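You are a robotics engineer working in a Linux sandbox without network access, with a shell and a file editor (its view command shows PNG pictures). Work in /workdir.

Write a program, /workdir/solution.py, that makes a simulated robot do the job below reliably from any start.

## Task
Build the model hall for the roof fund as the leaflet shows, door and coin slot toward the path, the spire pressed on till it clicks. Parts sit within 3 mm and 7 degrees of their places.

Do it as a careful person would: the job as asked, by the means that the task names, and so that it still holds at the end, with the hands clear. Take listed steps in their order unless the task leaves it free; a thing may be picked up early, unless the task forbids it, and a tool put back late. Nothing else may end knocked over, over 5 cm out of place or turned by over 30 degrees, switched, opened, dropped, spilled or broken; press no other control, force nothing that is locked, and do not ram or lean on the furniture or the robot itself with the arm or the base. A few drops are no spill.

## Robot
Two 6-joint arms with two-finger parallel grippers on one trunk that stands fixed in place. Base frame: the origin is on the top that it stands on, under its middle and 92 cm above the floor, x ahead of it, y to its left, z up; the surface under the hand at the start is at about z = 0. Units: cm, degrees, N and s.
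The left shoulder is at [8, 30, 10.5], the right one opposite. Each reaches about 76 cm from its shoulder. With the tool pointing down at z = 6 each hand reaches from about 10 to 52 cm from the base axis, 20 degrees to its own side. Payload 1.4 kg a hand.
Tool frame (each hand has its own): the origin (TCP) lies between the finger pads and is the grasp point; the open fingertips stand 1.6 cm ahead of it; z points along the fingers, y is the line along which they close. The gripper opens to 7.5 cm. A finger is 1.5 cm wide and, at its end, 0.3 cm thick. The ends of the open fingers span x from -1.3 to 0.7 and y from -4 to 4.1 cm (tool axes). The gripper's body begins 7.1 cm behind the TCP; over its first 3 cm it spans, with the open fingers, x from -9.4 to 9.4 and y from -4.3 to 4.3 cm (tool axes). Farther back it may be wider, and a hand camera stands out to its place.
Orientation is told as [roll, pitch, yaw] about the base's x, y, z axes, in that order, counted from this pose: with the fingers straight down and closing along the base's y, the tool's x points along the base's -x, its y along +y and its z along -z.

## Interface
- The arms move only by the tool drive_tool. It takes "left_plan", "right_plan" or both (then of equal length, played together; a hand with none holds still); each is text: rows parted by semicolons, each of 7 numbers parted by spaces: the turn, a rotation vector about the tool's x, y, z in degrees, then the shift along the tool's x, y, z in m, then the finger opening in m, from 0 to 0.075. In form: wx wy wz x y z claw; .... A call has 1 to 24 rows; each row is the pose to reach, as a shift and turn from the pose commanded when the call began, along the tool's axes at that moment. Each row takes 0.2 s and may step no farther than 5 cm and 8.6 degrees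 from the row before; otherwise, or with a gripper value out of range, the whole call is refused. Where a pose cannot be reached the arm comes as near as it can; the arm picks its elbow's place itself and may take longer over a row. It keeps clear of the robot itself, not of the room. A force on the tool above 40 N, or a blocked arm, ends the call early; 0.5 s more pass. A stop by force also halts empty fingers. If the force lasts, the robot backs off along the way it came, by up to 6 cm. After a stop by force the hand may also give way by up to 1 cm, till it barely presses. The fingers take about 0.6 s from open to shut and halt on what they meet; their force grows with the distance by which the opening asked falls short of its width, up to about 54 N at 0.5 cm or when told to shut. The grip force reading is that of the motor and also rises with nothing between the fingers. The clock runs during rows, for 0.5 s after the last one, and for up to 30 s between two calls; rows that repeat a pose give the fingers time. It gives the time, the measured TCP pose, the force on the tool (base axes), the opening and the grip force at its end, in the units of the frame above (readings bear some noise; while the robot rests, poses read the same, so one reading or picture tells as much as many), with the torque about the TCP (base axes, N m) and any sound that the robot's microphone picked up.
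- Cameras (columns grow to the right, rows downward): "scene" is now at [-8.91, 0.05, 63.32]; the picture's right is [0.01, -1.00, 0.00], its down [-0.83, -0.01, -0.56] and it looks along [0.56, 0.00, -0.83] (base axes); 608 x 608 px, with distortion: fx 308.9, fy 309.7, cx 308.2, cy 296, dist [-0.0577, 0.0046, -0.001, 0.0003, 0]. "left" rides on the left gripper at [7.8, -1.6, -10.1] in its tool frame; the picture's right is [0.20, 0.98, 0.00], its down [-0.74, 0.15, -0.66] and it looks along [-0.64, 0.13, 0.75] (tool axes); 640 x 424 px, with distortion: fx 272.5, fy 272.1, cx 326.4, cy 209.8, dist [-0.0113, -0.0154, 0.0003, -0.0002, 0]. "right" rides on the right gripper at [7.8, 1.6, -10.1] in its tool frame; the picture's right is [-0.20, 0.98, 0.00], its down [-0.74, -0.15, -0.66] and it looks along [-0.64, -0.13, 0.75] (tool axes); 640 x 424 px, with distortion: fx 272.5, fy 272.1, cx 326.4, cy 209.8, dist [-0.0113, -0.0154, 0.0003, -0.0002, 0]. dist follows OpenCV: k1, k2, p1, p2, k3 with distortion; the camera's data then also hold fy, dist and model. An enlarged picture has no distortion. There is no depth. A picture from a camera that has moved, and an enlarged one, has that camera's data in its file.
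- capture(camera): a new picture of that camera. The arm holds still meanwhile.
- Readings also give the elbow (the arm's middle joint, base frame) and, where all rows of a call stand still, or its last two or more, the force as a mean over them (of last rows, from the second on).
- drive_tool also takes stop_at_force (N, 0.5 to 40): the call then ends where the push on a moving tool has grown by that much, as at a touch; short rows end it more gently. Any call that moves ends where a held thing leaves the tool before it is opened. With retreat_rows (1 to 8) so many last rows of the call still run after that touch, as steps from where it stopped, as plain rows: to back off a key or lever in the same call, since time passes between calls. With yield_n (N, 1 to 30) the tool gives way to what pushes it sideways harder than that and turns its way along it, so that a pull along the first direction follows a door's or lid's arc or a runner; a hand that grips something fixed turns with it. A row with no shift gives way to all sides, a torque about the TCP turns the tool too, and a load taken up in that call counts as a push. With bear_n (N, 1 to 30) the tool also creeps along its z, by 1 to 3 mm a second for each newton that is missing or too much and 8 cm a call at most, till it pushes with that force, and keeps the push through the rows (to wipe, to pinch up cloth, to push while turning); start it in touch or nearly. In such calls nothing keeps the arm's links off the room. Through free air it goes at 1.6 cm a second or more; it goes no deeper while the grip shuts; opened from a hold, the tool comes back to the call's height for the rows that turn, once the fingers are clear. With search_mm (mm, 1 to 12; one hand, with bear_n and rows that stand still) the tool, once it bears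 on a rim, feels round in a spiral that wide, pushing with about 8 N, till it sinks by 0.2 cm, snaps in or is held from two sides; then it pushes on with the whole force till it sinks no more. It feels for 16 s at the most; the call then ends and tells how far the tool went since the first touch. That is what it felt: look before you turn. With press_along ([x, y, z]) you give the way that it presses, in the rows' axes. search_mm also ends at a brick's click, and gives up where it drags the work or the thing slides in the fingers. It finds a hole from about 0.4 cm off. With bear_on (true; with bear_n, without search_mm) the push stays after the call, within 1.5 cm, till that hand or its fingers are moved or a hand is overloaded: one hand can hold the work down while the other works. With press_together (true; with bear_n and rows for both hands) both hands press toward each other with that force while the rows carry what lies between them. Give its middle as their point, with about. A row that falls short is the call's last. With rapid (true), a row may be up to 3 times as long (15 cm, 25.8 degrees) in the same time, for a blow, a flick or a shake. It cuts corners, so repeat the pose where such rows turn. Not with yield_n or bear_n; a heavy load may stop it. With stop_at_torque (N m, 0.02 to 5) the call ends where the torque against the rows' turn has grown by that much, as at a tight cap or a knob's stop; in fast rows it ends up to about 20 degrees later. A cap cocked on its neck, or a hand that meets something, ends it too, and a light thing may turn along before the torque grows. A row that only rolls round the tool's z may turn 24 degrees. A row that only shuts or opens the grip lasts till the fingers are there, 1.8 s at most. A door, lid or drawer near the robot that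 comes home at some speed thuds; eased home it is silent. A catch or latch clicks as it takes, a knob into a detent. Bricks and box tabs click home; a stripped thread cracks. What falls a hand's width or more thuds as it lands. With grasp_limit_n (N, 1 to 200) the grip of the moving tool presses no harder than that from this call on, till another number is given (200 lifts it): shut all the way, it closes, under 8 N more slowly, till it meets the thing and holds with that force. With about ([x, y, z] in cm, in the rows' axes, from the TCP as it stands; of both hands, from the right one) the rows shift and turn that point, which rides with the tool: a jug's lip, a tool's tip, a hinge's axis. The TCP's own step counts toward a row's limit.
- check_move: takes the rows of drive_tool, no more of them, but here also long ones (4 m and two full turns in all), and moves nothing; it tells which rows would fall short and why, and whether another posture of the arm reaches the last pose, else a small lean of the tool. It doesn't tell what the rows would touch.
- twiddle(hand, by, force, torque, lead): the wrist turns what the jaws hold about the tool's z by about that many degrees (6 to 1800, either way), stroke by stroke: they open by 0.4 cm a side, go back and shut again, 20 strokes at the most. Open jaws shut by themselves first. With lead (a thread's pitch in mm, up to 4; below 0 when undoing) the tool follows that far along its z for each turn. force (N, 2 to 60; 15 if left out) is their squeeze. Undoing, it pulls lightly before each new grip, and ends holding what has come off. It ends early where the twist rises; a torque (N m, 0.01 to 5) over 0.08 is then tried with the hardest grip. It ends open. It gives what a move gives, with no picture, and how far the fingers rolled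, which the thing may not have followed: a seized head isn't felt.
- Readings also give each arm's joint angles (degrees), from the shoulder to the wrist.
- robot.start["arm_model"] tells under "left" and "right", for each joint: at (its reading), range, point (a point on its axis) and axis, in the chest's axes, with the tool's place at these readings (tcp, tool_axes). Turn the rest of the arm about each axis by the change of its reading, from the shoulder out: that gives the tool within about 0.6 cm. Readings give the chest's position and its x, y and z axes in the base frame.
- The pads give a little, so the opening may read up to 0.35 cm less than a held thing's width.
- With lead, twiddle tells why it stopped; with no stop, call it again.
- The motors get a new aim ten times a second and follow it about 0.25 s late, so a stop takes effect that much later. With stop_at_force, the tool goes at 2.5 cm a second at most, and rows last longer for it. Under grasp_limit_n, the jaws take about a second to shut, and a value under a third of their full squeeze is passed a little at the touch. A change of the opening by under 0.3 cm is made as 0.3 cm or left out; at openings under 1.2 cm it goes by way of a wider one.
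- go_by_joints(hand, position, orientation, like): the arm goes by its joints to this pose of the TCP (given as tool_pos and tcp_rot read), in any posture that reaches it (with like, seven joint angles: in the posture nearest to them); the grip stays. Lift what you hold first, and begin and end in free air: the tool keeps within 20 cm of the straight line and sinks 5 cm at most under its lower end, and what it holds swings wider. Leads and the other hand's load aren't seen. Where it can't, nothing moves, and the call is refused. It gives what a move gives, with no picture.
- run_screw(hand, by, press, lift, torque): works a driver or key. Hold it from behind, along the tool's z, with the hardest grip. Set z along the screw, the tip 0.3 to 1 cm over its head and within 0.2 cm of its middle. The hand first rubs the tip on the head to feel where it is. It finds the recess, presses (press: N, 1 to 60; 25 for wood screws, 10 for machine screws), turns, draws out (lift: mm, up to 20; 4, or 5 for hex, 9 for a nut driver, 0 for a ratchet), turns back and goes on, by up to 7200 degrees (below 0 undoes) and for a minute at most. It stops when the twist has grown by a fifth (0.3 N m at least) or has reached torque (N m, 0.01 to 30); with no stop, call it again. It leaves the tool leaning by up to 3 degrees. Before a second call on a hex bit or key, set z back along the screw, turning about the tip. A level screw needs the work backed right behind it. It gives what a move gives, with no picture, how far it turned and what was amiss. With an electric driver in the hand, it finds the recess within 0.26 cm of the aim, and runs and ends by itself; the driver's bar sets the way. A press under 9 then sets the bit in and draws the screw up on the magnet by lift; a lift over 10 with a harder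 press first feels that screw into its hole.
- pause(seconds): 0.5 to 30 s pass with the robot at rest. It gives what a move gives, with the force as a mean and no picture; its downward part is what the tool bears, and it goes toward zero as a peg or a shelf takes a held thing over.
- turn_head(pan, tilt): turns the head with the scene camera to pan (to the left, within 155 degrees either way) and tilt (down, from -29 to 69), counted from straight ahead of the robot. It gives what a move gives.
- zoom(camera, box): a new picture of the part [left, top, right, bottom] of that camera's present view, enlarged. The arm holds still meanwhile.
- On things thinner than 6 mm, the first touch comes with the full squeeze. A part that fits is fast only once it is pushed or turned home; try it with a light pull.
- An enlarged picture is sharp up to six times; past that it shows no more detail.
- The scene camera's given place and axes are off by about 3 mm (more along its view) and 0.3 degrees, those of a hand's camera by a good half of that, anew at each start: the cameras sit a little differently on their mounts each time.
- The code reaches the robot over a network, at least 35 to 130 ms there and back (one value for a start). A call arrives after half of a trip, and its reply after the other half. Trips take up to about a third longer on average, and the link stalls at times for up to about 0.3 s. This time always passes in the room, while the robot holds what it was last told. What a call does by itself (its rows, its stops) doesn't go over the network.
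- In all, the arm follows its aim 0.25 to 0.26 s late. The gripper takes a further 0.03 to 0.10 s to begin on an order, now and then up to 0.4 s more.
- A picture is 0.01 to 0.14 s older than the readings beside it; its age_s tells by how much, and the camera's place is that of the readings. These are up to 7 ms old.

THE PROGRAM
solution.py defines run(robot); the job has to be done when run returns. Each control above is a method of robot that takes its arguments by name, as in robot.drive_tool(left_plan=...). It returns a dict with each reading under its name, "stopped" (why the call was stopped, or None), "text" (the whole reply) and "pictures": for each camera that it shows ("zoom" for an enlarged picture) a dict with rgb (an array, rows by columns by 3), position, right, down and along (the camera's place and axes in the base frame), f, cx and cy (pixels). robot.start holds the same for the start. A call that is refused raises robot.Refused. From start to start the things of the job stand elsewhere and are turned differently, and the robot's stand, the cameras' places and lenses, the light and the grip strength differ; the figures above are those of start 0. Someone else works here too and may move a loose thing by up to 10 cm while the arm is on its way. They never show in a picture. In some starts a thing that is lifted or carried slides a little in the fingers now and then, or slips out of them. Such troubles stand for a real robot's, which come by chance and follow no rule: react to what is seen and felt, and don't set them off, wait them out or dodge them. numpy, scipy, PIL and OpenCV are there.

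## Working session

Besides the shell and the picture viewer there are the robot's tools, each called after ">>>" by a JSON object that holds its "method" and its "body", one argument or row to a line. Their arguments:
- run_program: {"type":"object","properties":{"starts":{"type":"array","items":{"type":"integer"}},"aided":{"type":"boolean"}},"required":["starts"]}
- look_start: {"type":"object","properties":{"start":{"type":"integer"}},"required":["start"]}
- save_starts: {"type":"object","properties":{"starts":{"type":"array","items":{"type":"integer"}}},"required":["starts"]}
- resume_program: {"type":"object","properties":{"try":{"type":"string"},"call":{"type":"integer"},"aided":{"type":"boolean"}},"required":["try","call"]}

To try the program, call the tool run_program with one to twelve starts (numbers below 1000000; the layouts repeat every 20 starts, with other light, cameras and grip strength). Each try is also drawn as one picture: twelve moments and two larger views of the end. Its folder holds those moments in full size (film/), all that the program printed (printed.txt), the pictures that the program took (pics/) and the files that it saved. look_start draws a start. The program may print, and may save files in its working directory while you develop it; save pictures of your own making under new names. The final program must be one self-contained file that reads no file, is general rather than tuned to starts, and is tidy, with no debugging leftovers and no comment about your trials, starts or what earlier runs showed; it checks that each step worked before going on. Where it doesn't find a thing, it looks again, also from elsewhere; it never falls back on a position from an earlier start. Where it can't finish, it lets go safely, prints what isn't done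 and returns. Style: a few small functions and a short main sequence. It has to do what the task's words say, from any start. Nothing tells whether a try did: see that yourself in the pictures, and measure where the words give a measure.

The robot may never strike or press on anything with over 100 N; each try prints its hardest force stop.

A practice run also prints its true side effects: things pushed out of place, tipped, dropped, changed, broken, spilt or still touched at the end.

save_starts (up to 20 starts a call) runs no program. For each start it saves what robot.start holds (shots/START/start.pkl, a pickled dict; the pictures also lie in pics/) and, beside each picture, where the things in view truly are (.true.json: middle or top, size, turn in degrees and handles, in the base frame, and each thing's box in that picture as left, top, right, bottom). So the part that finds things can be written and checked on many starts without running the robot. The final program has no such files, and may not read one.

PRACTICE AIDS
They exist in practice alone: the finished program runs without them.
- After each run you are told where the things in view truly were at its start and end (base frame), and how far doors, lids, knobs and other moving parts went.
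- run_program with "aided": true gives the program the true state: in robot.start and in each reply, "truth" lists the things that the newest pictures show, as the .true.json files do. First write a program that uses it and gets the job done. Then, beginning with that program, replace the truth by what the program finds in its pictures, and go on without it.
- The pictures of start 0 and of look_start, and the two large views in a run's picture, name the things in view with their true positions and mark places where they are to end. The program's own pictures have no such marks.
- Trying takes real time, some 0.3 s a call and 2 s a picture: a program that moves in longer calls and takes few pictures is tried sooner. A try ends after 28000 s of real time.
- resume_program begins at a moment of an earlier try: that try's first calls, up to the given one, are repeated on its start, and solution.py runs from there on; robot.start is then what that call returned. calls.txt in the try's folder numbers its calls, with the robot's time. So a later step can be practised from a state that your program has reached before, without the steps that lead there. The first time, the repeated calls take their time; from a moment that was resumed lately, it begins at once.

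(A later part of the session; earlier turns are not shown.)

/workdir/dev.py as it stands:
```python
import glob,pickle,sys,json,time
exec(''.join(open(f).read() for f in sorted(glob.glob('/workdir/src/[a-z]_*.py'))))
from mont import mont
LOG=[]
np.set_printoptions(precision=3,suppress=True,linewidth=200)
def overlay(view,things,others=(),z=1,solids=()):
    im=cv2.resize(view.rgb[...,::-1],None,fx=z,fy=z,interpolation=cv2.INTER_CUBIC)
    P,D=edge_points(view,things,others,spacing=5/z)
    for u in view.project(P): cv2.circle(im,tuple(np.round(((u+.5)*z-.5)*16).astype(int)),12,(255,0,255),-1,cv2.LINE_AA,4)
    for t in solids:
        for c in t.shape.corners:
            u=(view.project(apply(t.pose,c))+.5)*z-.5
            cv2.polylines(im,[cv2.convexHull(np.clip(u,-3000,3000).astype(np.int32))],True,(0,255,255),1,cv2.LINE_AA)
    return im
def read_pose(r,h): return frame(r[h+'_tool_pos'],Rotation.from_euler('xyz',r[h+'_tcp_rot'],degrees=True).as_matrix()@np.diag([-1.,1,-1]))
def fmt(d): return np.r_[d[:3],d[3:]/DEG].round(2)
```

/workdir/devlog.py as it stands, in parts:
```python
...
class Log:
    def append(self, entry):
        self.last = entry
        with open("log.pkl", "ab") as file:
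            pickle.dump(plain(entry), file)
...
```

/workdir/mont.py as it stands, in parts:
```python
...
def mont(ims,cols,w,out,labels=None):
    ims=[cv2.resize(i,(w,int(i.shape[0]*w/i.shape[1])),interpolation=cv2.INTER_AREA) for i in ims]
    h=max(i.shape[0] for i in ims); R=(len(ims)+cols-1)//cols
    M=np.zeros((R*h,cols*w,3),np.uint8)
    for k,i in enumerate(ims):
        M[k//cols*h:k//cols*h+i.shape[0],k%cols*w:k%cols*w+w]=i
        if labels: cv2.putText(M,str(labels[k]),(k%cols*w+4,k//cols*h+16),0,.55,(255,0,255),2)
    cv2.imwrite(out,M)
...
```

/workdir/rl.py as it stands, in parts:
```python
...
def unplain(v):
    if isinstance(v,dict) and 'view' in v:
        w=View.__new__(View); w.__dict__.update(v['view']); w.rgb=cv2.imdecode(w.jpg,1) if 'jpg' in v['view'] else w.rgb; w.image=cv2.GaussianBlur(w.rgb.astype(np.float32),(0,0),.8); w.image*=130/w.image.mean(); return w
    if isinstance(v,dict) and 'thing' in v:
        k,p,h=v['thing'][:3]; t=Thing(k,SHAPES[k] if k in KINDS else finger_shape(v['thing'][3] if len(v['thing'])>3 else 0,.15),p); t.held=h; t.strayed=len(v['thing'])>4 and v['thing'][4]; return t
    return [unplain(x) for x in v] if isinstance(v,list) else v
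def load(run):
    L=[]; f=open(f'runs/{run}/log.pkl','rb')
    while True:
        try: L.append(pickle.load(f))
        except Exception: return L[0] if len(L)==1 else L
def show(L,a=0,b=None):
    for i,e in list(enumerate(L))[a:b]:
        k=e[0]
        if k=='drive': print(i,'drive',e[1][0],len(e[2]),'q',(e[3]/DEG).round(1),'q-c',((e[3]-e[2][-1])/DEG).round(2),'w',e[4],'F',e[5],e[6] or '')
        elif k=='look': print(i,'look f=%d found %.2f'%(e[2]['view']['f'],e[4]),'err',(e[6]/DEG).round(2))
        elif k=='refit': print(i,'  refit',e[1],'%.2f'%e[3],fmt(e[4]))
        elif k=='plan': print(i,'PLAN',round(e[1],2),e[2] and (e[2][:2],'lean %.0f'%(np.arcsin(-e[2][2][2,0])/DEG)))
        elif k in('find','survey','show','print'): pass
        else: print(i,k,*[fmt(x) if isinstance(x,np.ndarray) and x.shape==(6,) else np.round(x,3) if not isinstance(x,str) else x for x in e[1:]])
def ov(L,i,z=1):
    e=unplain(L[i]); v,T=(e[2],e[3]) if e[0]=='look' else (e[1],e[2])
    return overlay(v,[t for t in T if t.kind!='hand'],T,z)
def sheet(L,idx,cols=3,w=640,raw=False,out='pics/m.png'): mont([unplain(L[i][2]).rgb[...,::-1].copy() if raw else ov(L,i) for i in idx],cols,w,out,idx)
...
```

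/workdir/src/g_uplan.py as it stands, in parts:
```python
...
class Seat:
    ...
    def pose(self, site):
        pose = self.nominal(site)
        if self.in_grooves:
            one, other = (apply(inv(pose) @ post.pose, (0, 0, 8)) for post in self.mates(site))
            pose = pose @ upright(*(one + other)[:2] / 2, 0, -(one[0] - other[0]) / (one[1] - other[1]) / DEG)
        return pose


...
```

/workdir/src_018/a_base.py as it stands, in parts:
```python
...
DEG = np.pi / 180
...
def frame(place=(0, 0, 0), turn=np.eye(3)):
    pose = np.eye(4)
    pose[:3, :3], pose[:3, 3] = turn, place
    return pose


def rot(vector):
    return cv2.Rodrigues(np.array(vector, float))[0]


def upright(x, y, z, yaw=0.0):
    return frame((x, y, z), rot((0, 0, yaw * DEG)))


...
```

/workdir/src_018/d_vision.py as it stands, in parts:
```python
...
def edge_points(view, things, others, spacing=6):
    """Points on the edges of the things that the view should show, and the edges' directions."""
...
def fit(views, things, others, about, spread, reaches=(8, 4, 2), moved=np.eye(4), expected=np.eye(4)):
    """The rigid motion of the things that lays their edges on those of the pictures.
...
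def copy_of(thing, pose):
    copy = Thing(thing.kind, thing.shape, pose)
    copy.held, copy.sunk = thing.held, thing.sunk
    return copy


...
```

```bash
cd /workdir; export OMP_NUM_THREADS=1 OPENBLAS_NUM_THREADS=1; sed -i "s/elif k in('find','survey','show','print'): pass/elif k in('find','survey','show','print','lying'): pass/" rl.py; python3 -c "
from rl import *
L=load('020_start4')
looks=[i for i in range(523,830) if L[i][0]=='look']
print(looks)
ims=[ov(L,i) for i in [529,564,590,630,looks[-8],looks[-5]]]
for i in (804,805):
    e=unplain(L[i]); ims.append(overlay(e[2],e[3][:1],e[3],1))
ims.append(unplain(L[805])[2].rgb[...,::-1].copy())
mont(ims,3,620,'pics/m.png',[529,564,590,630,looks[-8],looks[-5],804,805,805])
"
```

```text
[530, 534, 535, 539, 545, 551, 559, 564, 569, 573, 578, 582, 586, 590, 595, 600, 605, 612, 617, 621, 626, 631, 636, 641, 645, 649, 654, 658, 663, 668, 673, 677, 681, 686, 691, 696, 700, 705, 709, 714, 719, 724, 728, 733, 738, 743, 751, 752, 762, 766, 767, 771, 777, 783, 812, 816, 817, 821, 827]Traceback (most recent call last):
  File "<string>", line 6, in <module>
    ims=[ov(L,i) for i in [529,564,590,630,looks[-8],looks[-5]]]
         ~~^^^^^
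  File "/workdir/rl.py", line 24, in ov
    return overlay(v,[t for t in T if t.kind!='hand'],T,z)
                                      ^^^^^^
AttributeError: 'numpy.float64' object has no attribute 'kind'
```

View /workdir/pics/m.png

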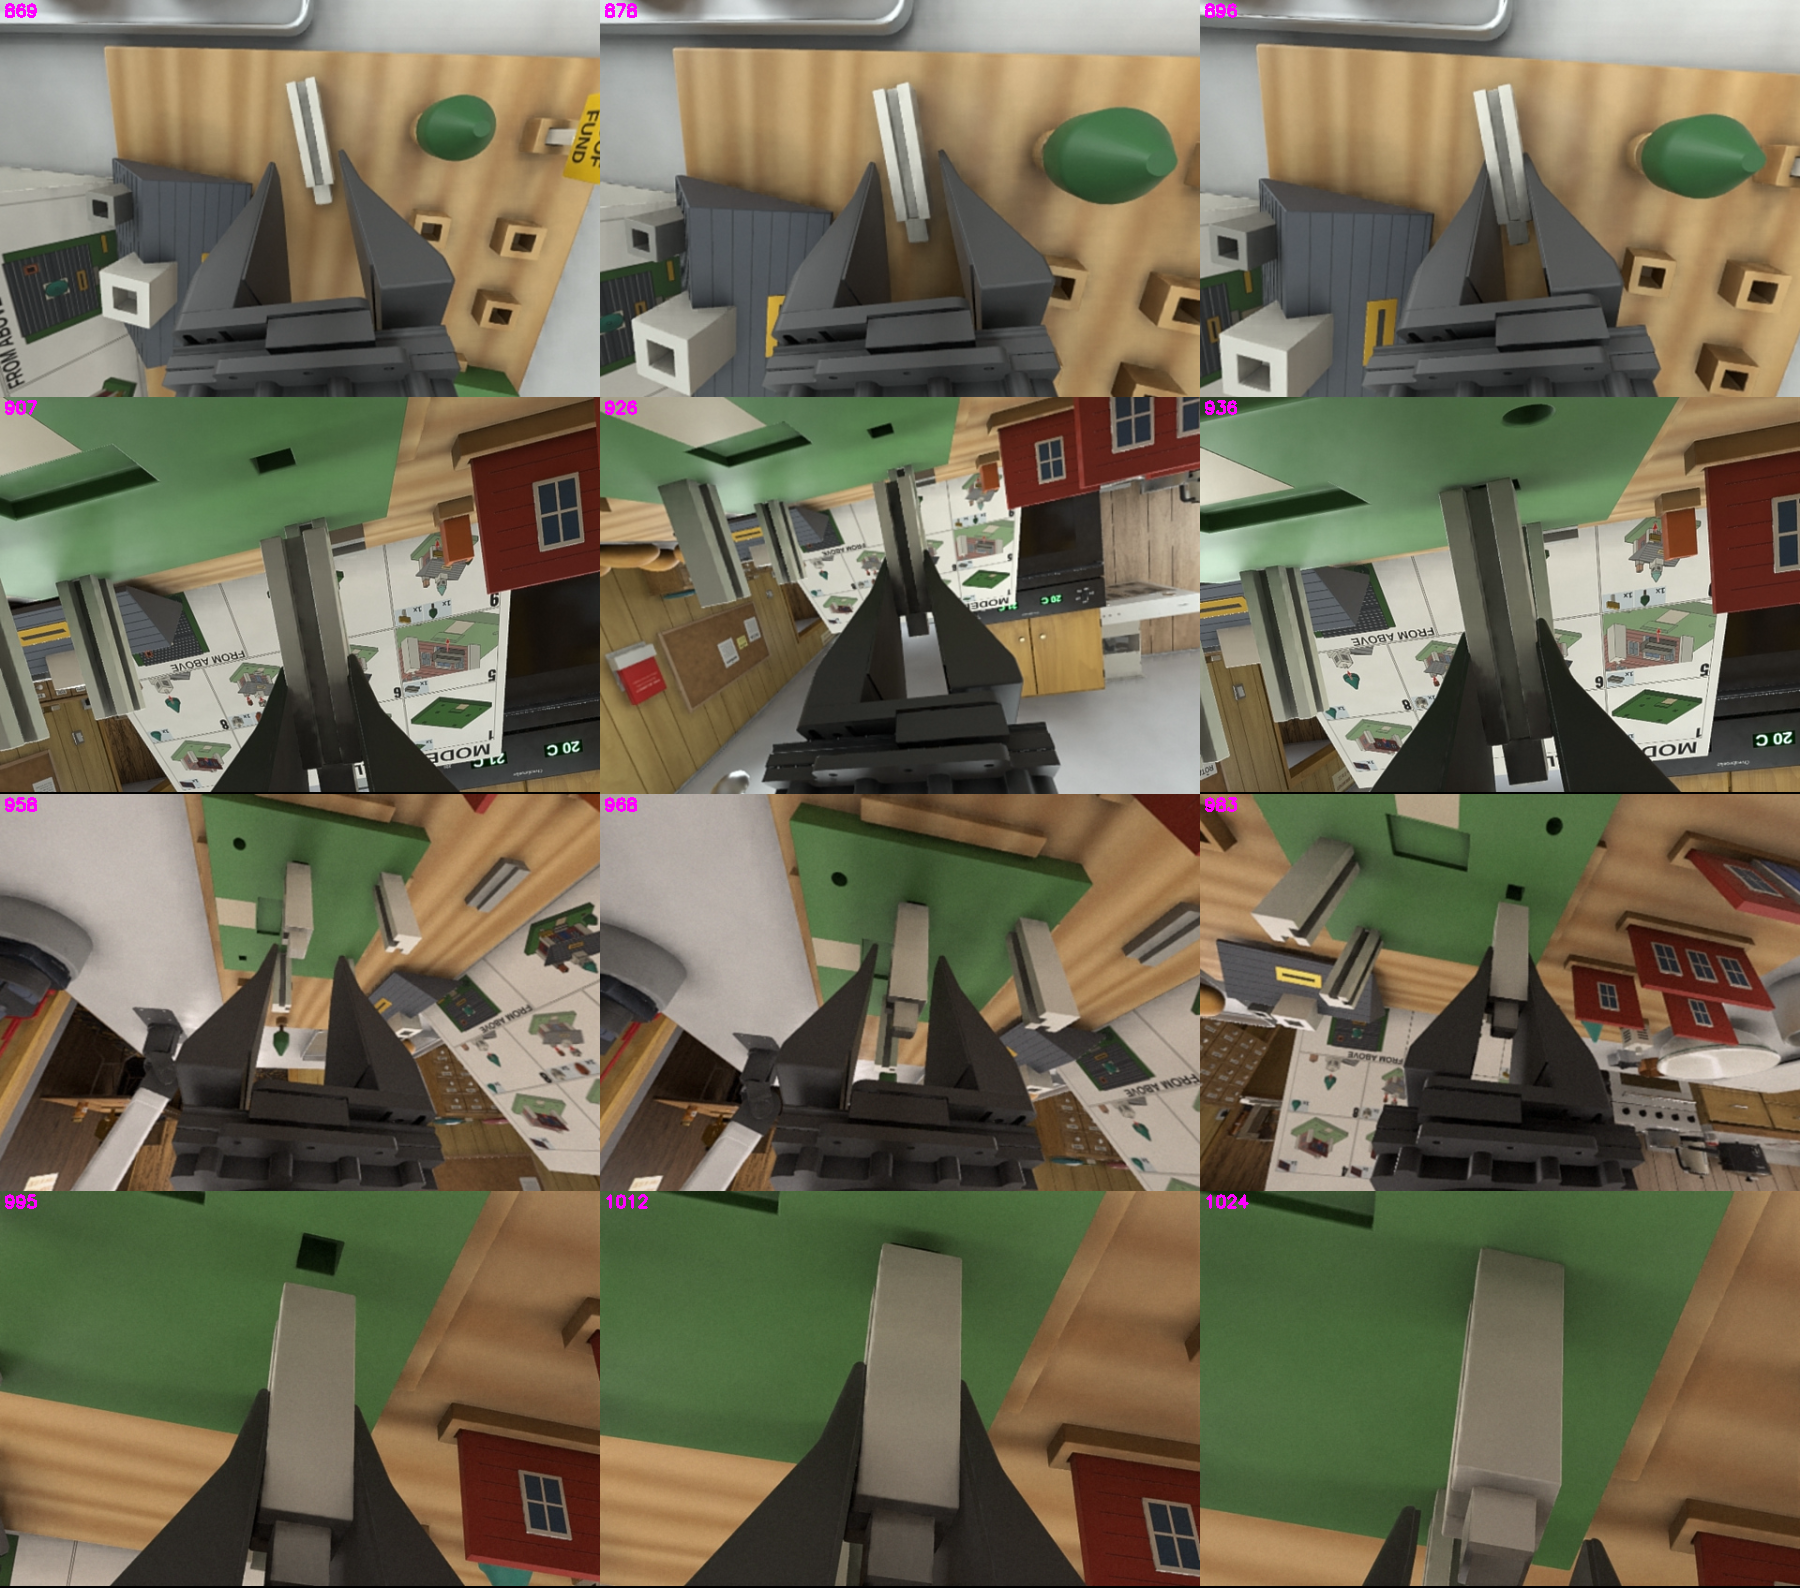

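```bash
cd /workdir; export OMP_NUM_THREADS=1 OPENBLAS_NUM_THREADS=1; python3 -c "
from rl import *
L=load('020_start4')
idx=[530,564,590,631,766,817]
ims=[ov(L,i) for i in idx]
for i in (804,805):
    e=unplain(L[i]); ims.append(overlay(e[2],e[3][:1],e[3],1))
ims.append(unplain(L[805])[2].rgb[...,::-1].copy())
mont(ims,3,560,'pics/m2.png',idx+[804,805,805])
" && echo ok
```

```text
ok
```

View /workdir/pics/m2.png

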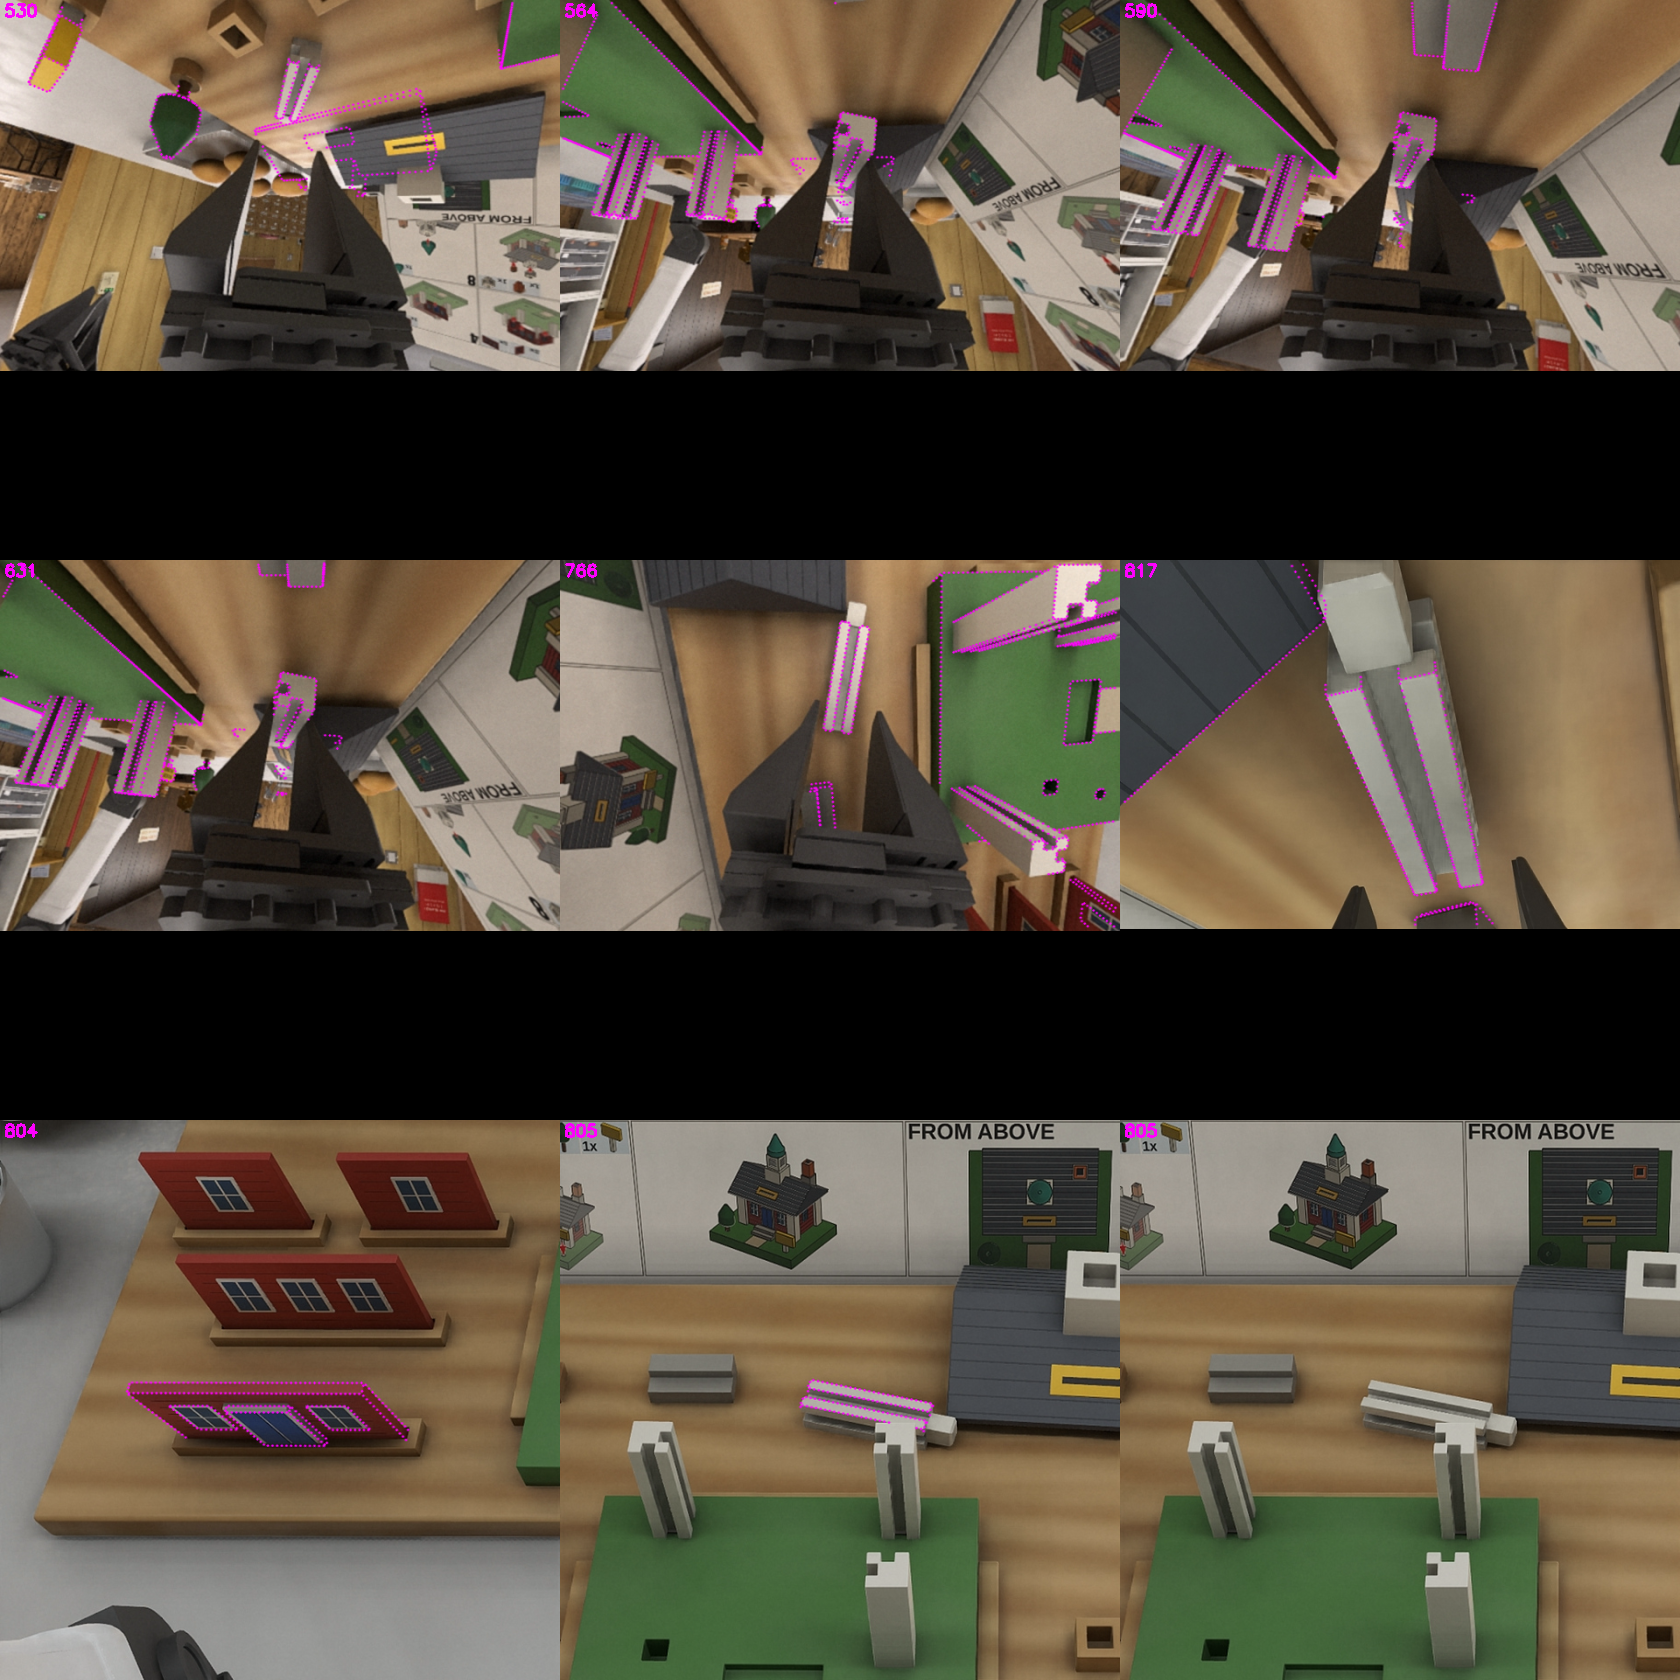

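```bash
cd /workdir; export OMP_NUM_THREADS=1 OPENBLAS_NUM_THREADS=1; python3 rl.py 020_start9 568 700 | grep -v "located" | cut -c1-150 | head -75; python3 -c "
from rl import *
L=load('020_start9')
idx=[i for i in range(540,700) if L[i][0]=='look' and L[i][2]['view']['f']<300]
print(idx)
sheet(L,idx[1:13],3,560,out='pics/m2.png')
"
```

```text
568 PLAN 2.63 (['post', 'left'], 'lean 4')
569 drive l 2 q [-24.7 -18.1 104.9  38.3  89.8  -0.3] q-c [-0.    0.77  0.58 -0.48  0.44  0.38] w 2.82 F [ 1.2  0.2 -1.3] 
570 drive l 24 q [ 53.8  12.3  81.8  73.1  88.5 -96. ] q-c [-0.48 -1.23  1.56 -1.2   0.61  1.42] w 3.41 F [-3.9  6.7 -5.1] 
571 drive l 7 q [  67.3   17.    77.3   79.4   88.3 -112.9] q-c [-0.12 -1.39  1.26 -0.85  0.68  0.61] w 3.41 F [-3.2  6.3 -2.8] 
573 strayed post 0.849
575 look f=272 found 0.90 err [ 0.08 -0.08  0.14 -0.19  0.4   0.15]
576   refit post 0.68 [0.16 0.18 0.01 0.01 0.03 0.69]
577   refit post 0.68 [0.01 0.01 0.   0.02 0.02 0.74]
578 drive l 7 q [  67.3   22.2   76.3   80.4   87.5 -112.5] q-c [ 0.15 -0.21  0.28  0.02  0.32 -0.15] w 3.41 F [-1.3  2.6 -1.8] 
580 look f=272 found 0.83 err [ 0.15 -0.2   0.32 -0.38  0.46  0.17]
581 look f=1028 found 0.83 err [ 0.15 -0.2   0.32 -0.38  0.46  0.17]
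582   refit post 0.83 [-0.01  0.   -0.01  0.28  0.09  3.02]
583 drive l 12 q [  67.4   23.1   83.8   72.2   87.2 -109.5] q-c [ 0.03 -0.14  0.    0.05  0.16 -0.35] w 3.41 F [0.3 0.2 0.4] 
585 look f=272 found 0.92 err [ 0.11 -0.01  0.11 -0.14  0.31  0.03]
586   refit post 0.86 [ 0.12  0.05  0.    0.03  0.02 -0.12]
587 grasp miss [ 0.1  -0.15  0.35  0.22 -0.2  -0.37]
588 drive l 18 q [  67.3   22.5   84.4   71.6   87.1 -109.4] q-c [ 0.13  0.37  0.27 -0.11 -0.01 -0.01] w 3.41 F [ 0.5 -2.2 -0.8] 
589 drive l 6 q [  67.3   23.3   84.5   71.7   87.1 -109.3] q-c [ 0.06 -0.87  0.21 -0.03 -0.04  0.05] w 3.41 F [-2.7  5.2 -1.1] 
591 look f=272 found 0.95 err [ 0.1  -0.08  0.15 -0.22  0.27  0.06]
592   refit post 0.82 [ 0.02  0.02 -0.    0.05 -0.    0.02]
593 grasp miss [ 0.14 -0.09 -0.08  0.1   0.08 -0.14]
594 drive l 4 q [  67.3   23.2   84.5   71.6   87.1 -109.3] q-c [ 0.05 -0.92  0.27 -0.13 -0.01  0.05] w 1.74 F [-1.6  1.8  1.6] 
595 drive l 12 q [  67.2   23.2   79.1   77.2   87.  -109.4] q-c [-0.07  0.27  0.29 -0.05 -0.07 -0.06] w 1.74 F [ 0.3  0.2 -1.1] 
597 look f=272 found 0.94 err [ 0.11 -0.01  0.11 -0.2   0.29  0.07]
598   refit held post 0.82 [-0.24 -0.    0.17 -0.33 -2.15  0.01]
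599 drive l 3 q [  67.1   12.6   78.8   77.1   87.  -109.4] q-c [-0.09  0.68 -0.34 -0.01  0.01  0.02] w 1.74 F [ 2.7 -5.   3.4] 
600 drive l 24 q [ 39.4 -16.3 107.   72.2  88.8  13.9] q-c [ 0.57  0.62 -0.72  1.03 -0.74 -1.95] w 1.74 F [ 1.7 -4.9  3.2] 
601 drive l 8 q [ 34.7 -10.3 111.7  70.9  89.2  36.3] q-c [ 0.62 -0.42 -0.56  0.68 -0.77 -0.41] w 1.74 F [ 0.  -1.7  1.2] 
603 strayed door wall 0.817
605 look f=272 found 0.92 err [ 0.08 -0.19  0.13 -0.13 -0.3  -0.16]
606   refit held post 0.87 [-0.21 -0.01  0.11 -0.16 -2.51  0.01]
607 drive l 8 q [ 33.8  -7.4 113.9  68.3  89.9  36.7] q-c [-0.1   0.57  0.11 -0.13 -0.33 -0.1 ] w 1.74 F [ 0.4 -0.7 -1.2] 
609 look f=272 found 0.94 err [ 0.12 -0.31  0.22 -0.22 -0.17 -0.06]
610 look f=746 found 0.94 err [ 0.12 -0.31  0.22 -0.22 -0.17 -0.06]
611   refit held post 0.94 [-0.39  0.03  0.37 -0.48 -1.62  0.08]
612 miss [ 0.03  0.06  0.01 -0.12 -0.93  0.01] 0.95
613 drive l 21 q [ 34.   -4.  113.1  69.   89.9  36.7] q-c [ 0.15 -2.18 -0.67  0.69 -0.03 -0.02] w 1.74 F [-2.6  1.6  6.3] 
614 drive l 15 q [ 33.9  -3.4 112.5  69.6  89.9  36.6] q-c [ 0.05 -1.35 -1.43  0.29 -0.14  0.01] w 1.74 F [ 0.  -0.9  7.7] 
615 pushed 5 -0.19 [ 0.  -0.9  7.7]
616 drive l 15 q [ 34.1  -3.4 112.5  69.6  89.9  36.7] q-c [ 0.14 -1.34 -1.34  0.55 -0.08  0.05] w 1.74 F [0.  0.  6.9] 
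617 pushed 8 -0.173 [0.  0.  6.9]
618 drive l 15 q [ 33.9  -3.2 112.4  69.7  89.8  36.7] q-c [-0.03 -1.56 -1.84  0.92 -0.38  0.06] w 1.74 F [-0.1 -0.4  9.6] 
619 pushed 11 -0.166 [-0.1 -0.4  9.6]
620 drive l 3 q [ 33.9  -3.3 112.3  69.8  89.8  36.7] q-c [ 0.03  0.18  0.1   0.05 -0.02  0.02] w 1.74 F [-1.3  1.2 -1.2] 
622 look f=272 found 0.94 err [ 0.02 -0.23  0.2  -0.29 -0.14 -0.09]
623 look f=783 found 0.94 err [ 0.02 -0.23  0.2  -0.29 -0.14 -0.09]
624   refit held post 0.81 [-0.29  0.01  0.19 -0.34 -2.01  0.05]
625 entered [ 0.08 -0.11  0.19  0.55  1.52  0.02]
626 drive l 14 q [ 33.9  -6.4 112.2  69.8  89.8  36.7] q-c [ 0.01  0.84  0.08 -0.06 -0.03  0.02] w 1.74 F [ 2.4 -2.2  0.2] 
628 look f=272 found 0.93 err [ 0.01 -0.23  0.22 -0.25 -0.11 -0.06]
629 look f=727 found 0.93 err [ 0.01 -0.23  0.22 -0.25 -0.11 -0.06]
630   refit held post 0.92 [-0.4   0.04  0.37 -0.36 -1.58  0.01]
631 miss [-0.11  0.06  0.   -0.99 -2.55 -0.13] 1.339
632 miss [-0.11  0.06  0.   -0.99 -2.55 -0.13] 1.339
633 drive l 18 q [ 33.8  -6.4 112.2  70.2  89.7  36.6] q-c [-0.08  0.14  0.18  0.16 -0.06  0.  ] w 1.74 F [ 0.9 -1.4  0.6] 
634 miss [ 0.08 -0.07  0.   -1.2  -3.04 -0.09] 1.368
635 drive l 18 q [ 33.9  -6.4 112.2  69.9  89.7  36.4] q-c [ 0.1   0.16  0.22 -0.09  0.   -0.06] w 1.74 F [-0.5  1.   0.4] 
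636 miss [-0.04  0.05  0.   -0.97 -2.7   0.17] 1.342
637 drive l 18 q [ 33.9  -6.4 112.1  69.8  89.7  36.5] q-c [-0.02  0.15  0.16 -0.22 -0.09 -0.12] w 1.74 F [ 0.6 -0.5  0. ] 
639 look f=272 found 0.93 err [ 0.02 -0.25  0.2  -0.27 -0.06 -0.02]
640 look f=723 found 0.93 err [ 0.02 -0.25  0.2  -0.27 -0.06 -0.02]
641   refit held post 0.92 [-0.38  0.04  0.36 -0.27 -1.6   0.02]
642 miss [-0.12  0.09  0.01 -0.86 -2.56  0.05] 1.374
643 miss [-0.12  0.09  0.01 -0.86 -2.56  0.05] 1.374
644 drive l 18 q [ 33.8  -6.4 112.1  70.1  89.7  36.5] q-c [-0.11  0.15  0.2  -0.07 -0.09 -0.11] w 1.74 F [-1.1  0.9 -2.2] 
645 miss [ 0.01 -0.04  0.   -1.07 -2.89 -0.07] 1.384
646 miss [ 0.01 -0.04  0.   -1.07 -2.89 -0.07] 1.384
648 look f=272 found 0.93 err [ 0.09 -0.26  0.19 -0.24 -0.08  0.01]
649 look f=727 found 0.93 err [ 0.09 -0.26  0.19 -0.24 -0.08  0.01]
650   refit held post 0.93 [-0.39  0.04  0.37 -0.27 -1.55  0.07]
651 miss [ 0.05 -0.02  0.   -1.09 -2.98  0.01] 1.394
652 drive l 24 q [ 33.8  -1.1 112.3  69.8  89.7  36.5] q-c [-0.01 -1.22  0.37 -0.42 -0.06 -0.07] w 1.74 F [-2.   0.7  0.1] 
653 drive l 2 q [ 33.8  -1.  112.3  69.8  89.7  36.6] q-c [ 0.   -1.38  0.35 -0.39 -0.05 -0.06] w 1.74 F [-2.1  1.8  0.2] 
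654 drive l 3 q [ 33.8  -1.  112.2  69.9  89.8  36.6] q-c [ 0.08  0.26  0.15 -0.05  0.   -0.08] w 1.74 F [-0.1 -0.5 -1.4] 
656 look f=272 found 0.94 err [ 0.05 -0.27  0.22 -0.4  -0.16 -0.13]
[541, 546, 550, 555, 562, 575, 580, 585, 591, 597, 605, 609, 622, 628, 639, 648, 656, 662, 666, 671, 677]
```

View /workdir/pics/m2.png

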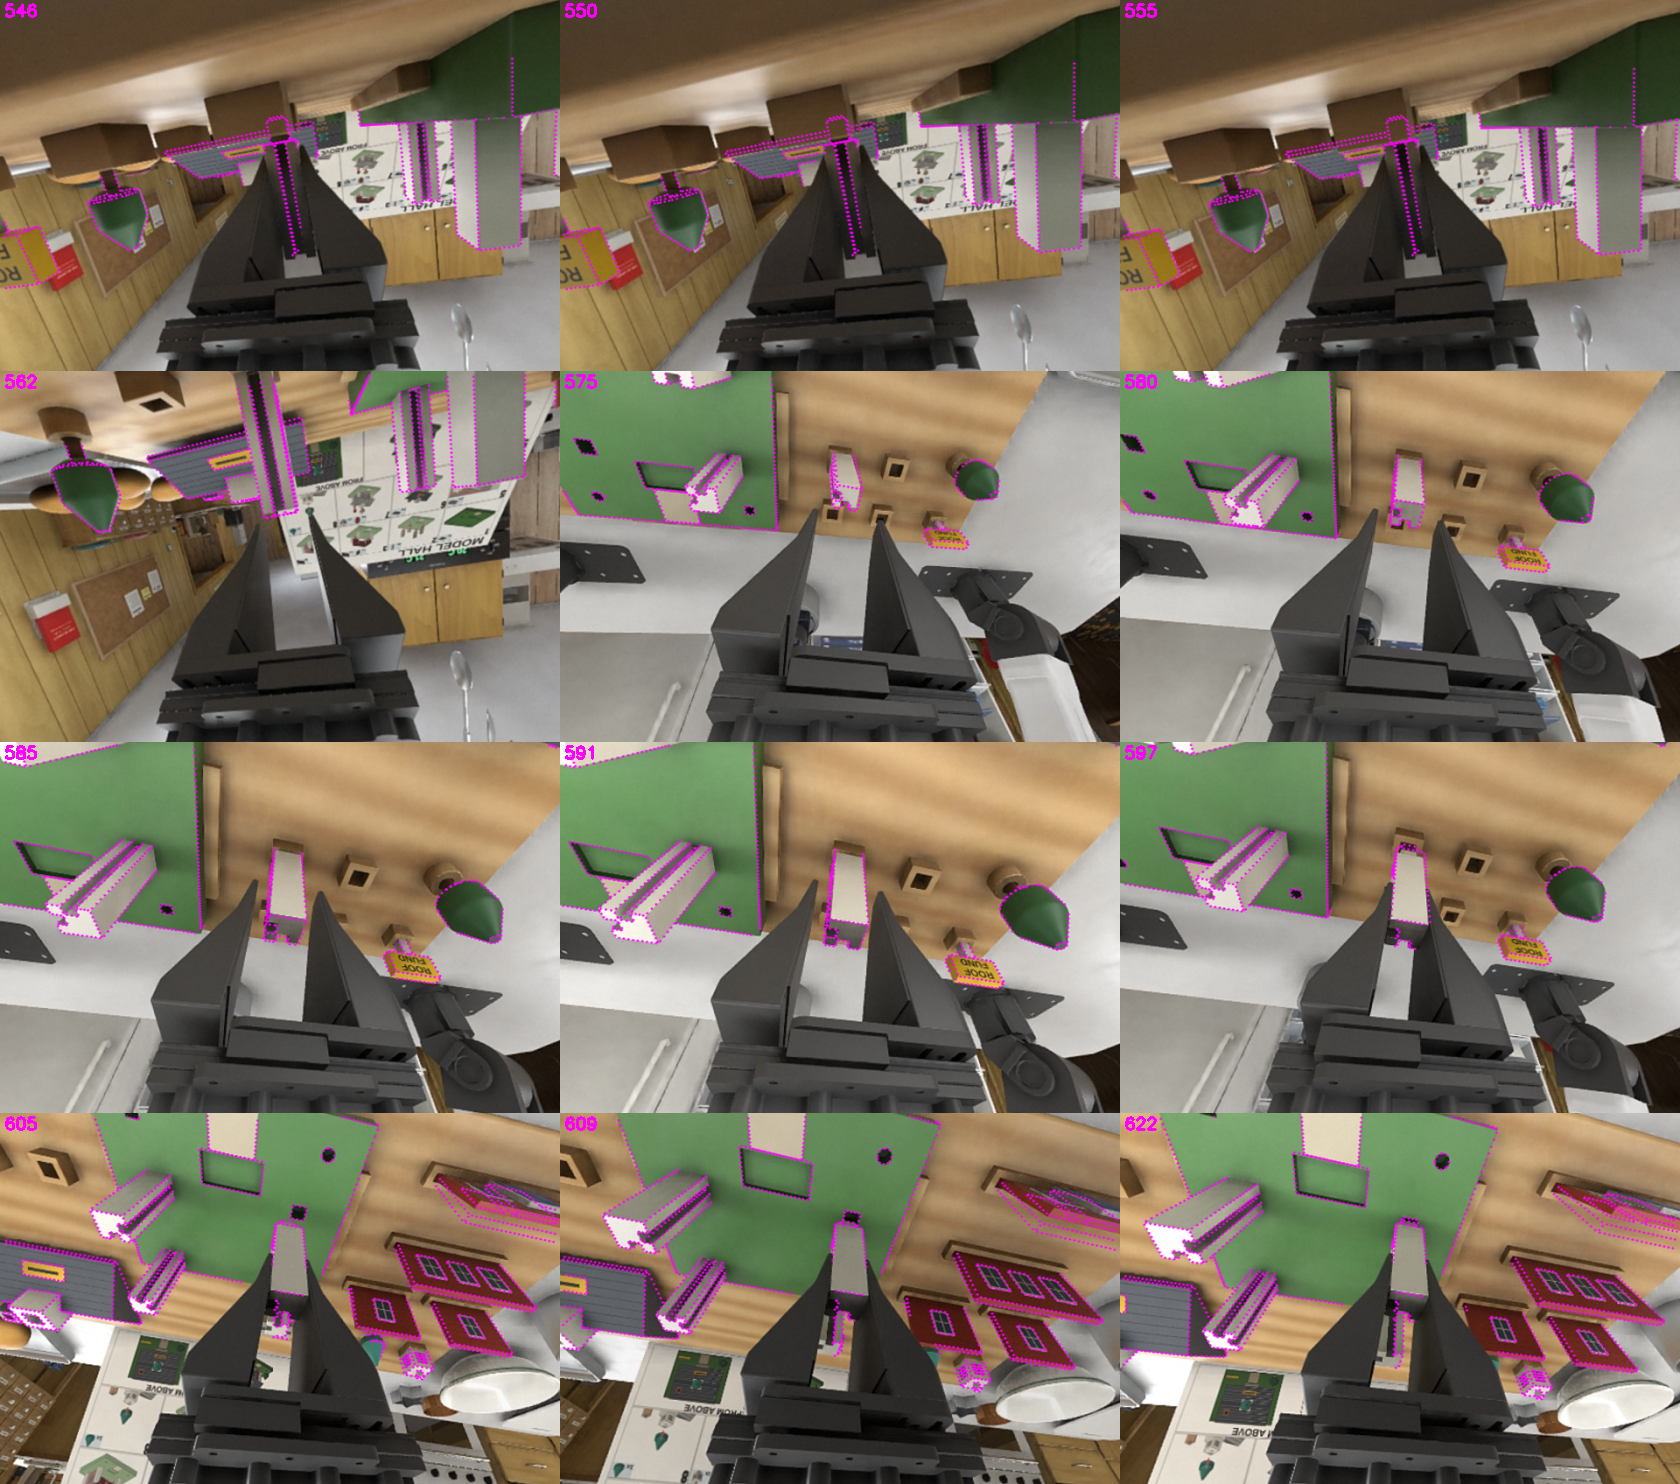

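```bash
cd /workdir; export OMP_NUM_THREADS=1 OPENBLAS_NUM_THREADS=1; cat > an27.py <<'E'
from rl import *
import glob,re
for d in sorted(glob.glob('runs/01[456]_start*')):
    try: L=load(d[5:])
    except Exception as ex: continue
    t=0; out=[]
    for i,e in enumerate(L):
        if e[0]=='step': t=e[2]
        if e[0]=='refit' and e[1]=='door wall' and len(out)<4: out.append('t%.0f lean %.1f f%.2f'%(t,np.arcsin(e[2][2,0])/DEG,e[3]))
        if isinstance(e[0],str) and e[0].startswith('strayed door'): out.append('STRAYED t%.0f'%t)
    print(d[5:],out[:1],out[2:5])
E
python3 an27.py 2>&1 | cut -c1-200
```

```text
014_start2 ['t708 lean -4.9 f0.58'] ['t708 lean -3.1 f0.58', 't708 lean -3.6 f0.60']
014_start4 [] []
014_start9 ['t594 lean -3.2 f0.92'] ['t594 lean -3.0 f0.91', 't594 lean -2.9 f0.88']
015_start1 ['t540 lean -1.7 f0.61'] ['t540 lean -2.7 f0.56', 't540 lean -2.7 f0.54']
015_start23 ['t669 lean 1.5 f0.61'] ['t669 lean 2.8 f0.88', 't669 lean 2.8 f0.84']
015_start26 ['t673 lean -3.0 f0.89'] ['t673 lean -2.7 f0.90', 't673 lean -2.7 f0.88']
015_start27 ['t722 lean -2.8 f0.82'] ['t722 lean -2.6 f0.83', 't722 lean -0.0 f0.83']
015_start28 ['t679 lean -3.2 f0.76'] ['t679 lean -2.9 f0.82', 't679 lean -2.9 f0.85']
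015_start29 ['t614 lean -2.9 f0.91'] ['t614 lean -2.8 f0.88', 't614 lean 0.5 f0.85']
015_start30 ['t651 lean -3.2 f0.86'] ['t651 lean -2.9 f0.84', 't651 lean 0.1 f0.80']
015_start31 ['t579 lean -2.9 f0.77'] ['t579 lean -2.8 f0.90', 't579 lean -2.7 f0.85']
015_start32 ['STRAYED t686'] ['t686 lean -4.2 f0.74', 't686 lean -3.0 f0.63']
015_start4 ['t723 lean -3.0 f0.85'] ['t723 lean -2.6 f0.83', 't723 lean -0.3 f0.82']
016_start33 ['t666 lean -3.2 f0.79'] ['t666 lean -2.7 f0.83', 't666 lean -0.2 f0.83']
016_start34 ['t683 lean -3.1 f0.89'] ['t683 lean -2.8 f0.82', 't683 lean -0.5 f0.85']
016_start35 ['t660 lean -2.7 f0.91'] ['t660 lean -2.5 f0.88', 't660 lean -2.5 f0.85']
016_start36 ['t763 lean -2.8 f0.91'] ['t763 lean -2.6 f0.87', 't763 lean -0.1 f0.86']
016_start41 ['t565 lean -1.9 f0.77'] ['t565 lean -3.0 f0.81', 't565 lean -3.0 f0.82']
016_start43 [] []
016_start44 ['t724 lean -3.7 f0.38'] ['t724 lean 3.7 f0.89', 't724 lean 3.8 f0.84']
016_start45 ['t659 lean -0.6 f0.66'] ['t659 lean -0.8 f0.70', 't659 lean -2.7 f0.80']
016_start49 ['t610 lean -3.1 f0.89'] ['t610 lean -3.0 f0.85', 't610 lean -3.0 f0.85']
016_start51 ['t486 lean -3.1 f0.89'] ['t486 lean -3.0 f0.88', 't486 lean -3.1 f0.90']
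```

```bash
cd /workdir; export OMP_NUM_THREADS=1 OPENBLAS_NUM_THREADS=1; cat > an28.py <<'E'
from rl import *
for run in sys.argv[1:]:
    L=load(run); out=[]; t=0; last=-99
    for i,e in enumerate(L):
        if e[0]=='step': t=e[2]
        if e[0]=='step' and e[1]==8: break
        if e[0] not in('look','survey') or (e[0]=='look' and i-last<12): continue
        u=unplain(e); v,T=(u[2],u[3]) if e[0]=='look' else (u[1],u[2])
        w=[x for x in T if x.kind=='door wall']
        if not w or w[0].held: continue
        w=w[0]
        if len(edge_points(v,[w],T)[0])<40: continue
        last=i
        yaw=np.arctan2(w.pose[1,0],w.pose[0,0])/DEG; base=upright(*w.pose[:3,3],yaw); res=[]
        for lean in (-6,-3,0,3,6):
            c=copy_of(w,base@frame((0,0,0),rot((0,-lean*DEG,0))))
            m,f=fit([v],[c],[x for x in T if x is not w],c.pose,np.array([.1,.1,.02,.3*DEG,2*DEG,2*DEG]),(3,2))
            res.append((f,np.arcsin((m@c.pose)[2,0])/DEG))
        f,l=max(res); out.append('%d%s:%.0f(%.1f)'%(i,e[0][0] if e[0]=='survey' else e[1][0],l,f))
    print(run,' '.join(out))
E
timeout 550 python3 an28.py 020_start9 020_start4 016_start44 2>&1 | cut -c1-1200
```

```text
020_start9 18s:-3(0.9) 30l:-3(0.9) 47r:-3(0.8) 95s:-3(0.9) 605l:5(0.9) 622l:6(0.8) 639l:6(0.9) 656l:6(0.8) 671l:5(0.4)
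020_start4 18s:-2(0.9) 30l:-2(0.9) 47r:-2(0.8) 87s:-2(0.9) 102r:-0(0.6) 762l:7(0.7) 806s:8(1.0) 979l:7(0.7) 994l:8(0.8) 1011l:8(0.7) 1023l:6(0.6)
016_start44 18s:-3(0.9) 30l:-2(0.9) 47r:-2(0.9) 86r:-1(0.7) 100r:-2(0.9) 458l:-2(1.0) 473l:-2(1.0) 539l:-2(1.0) 554l:-3(1.0) 639l:-2(0.9) 654l:-2(0.9) 746l:5(0.9) 762l:4(0.9) 810l:0(0.8)
```

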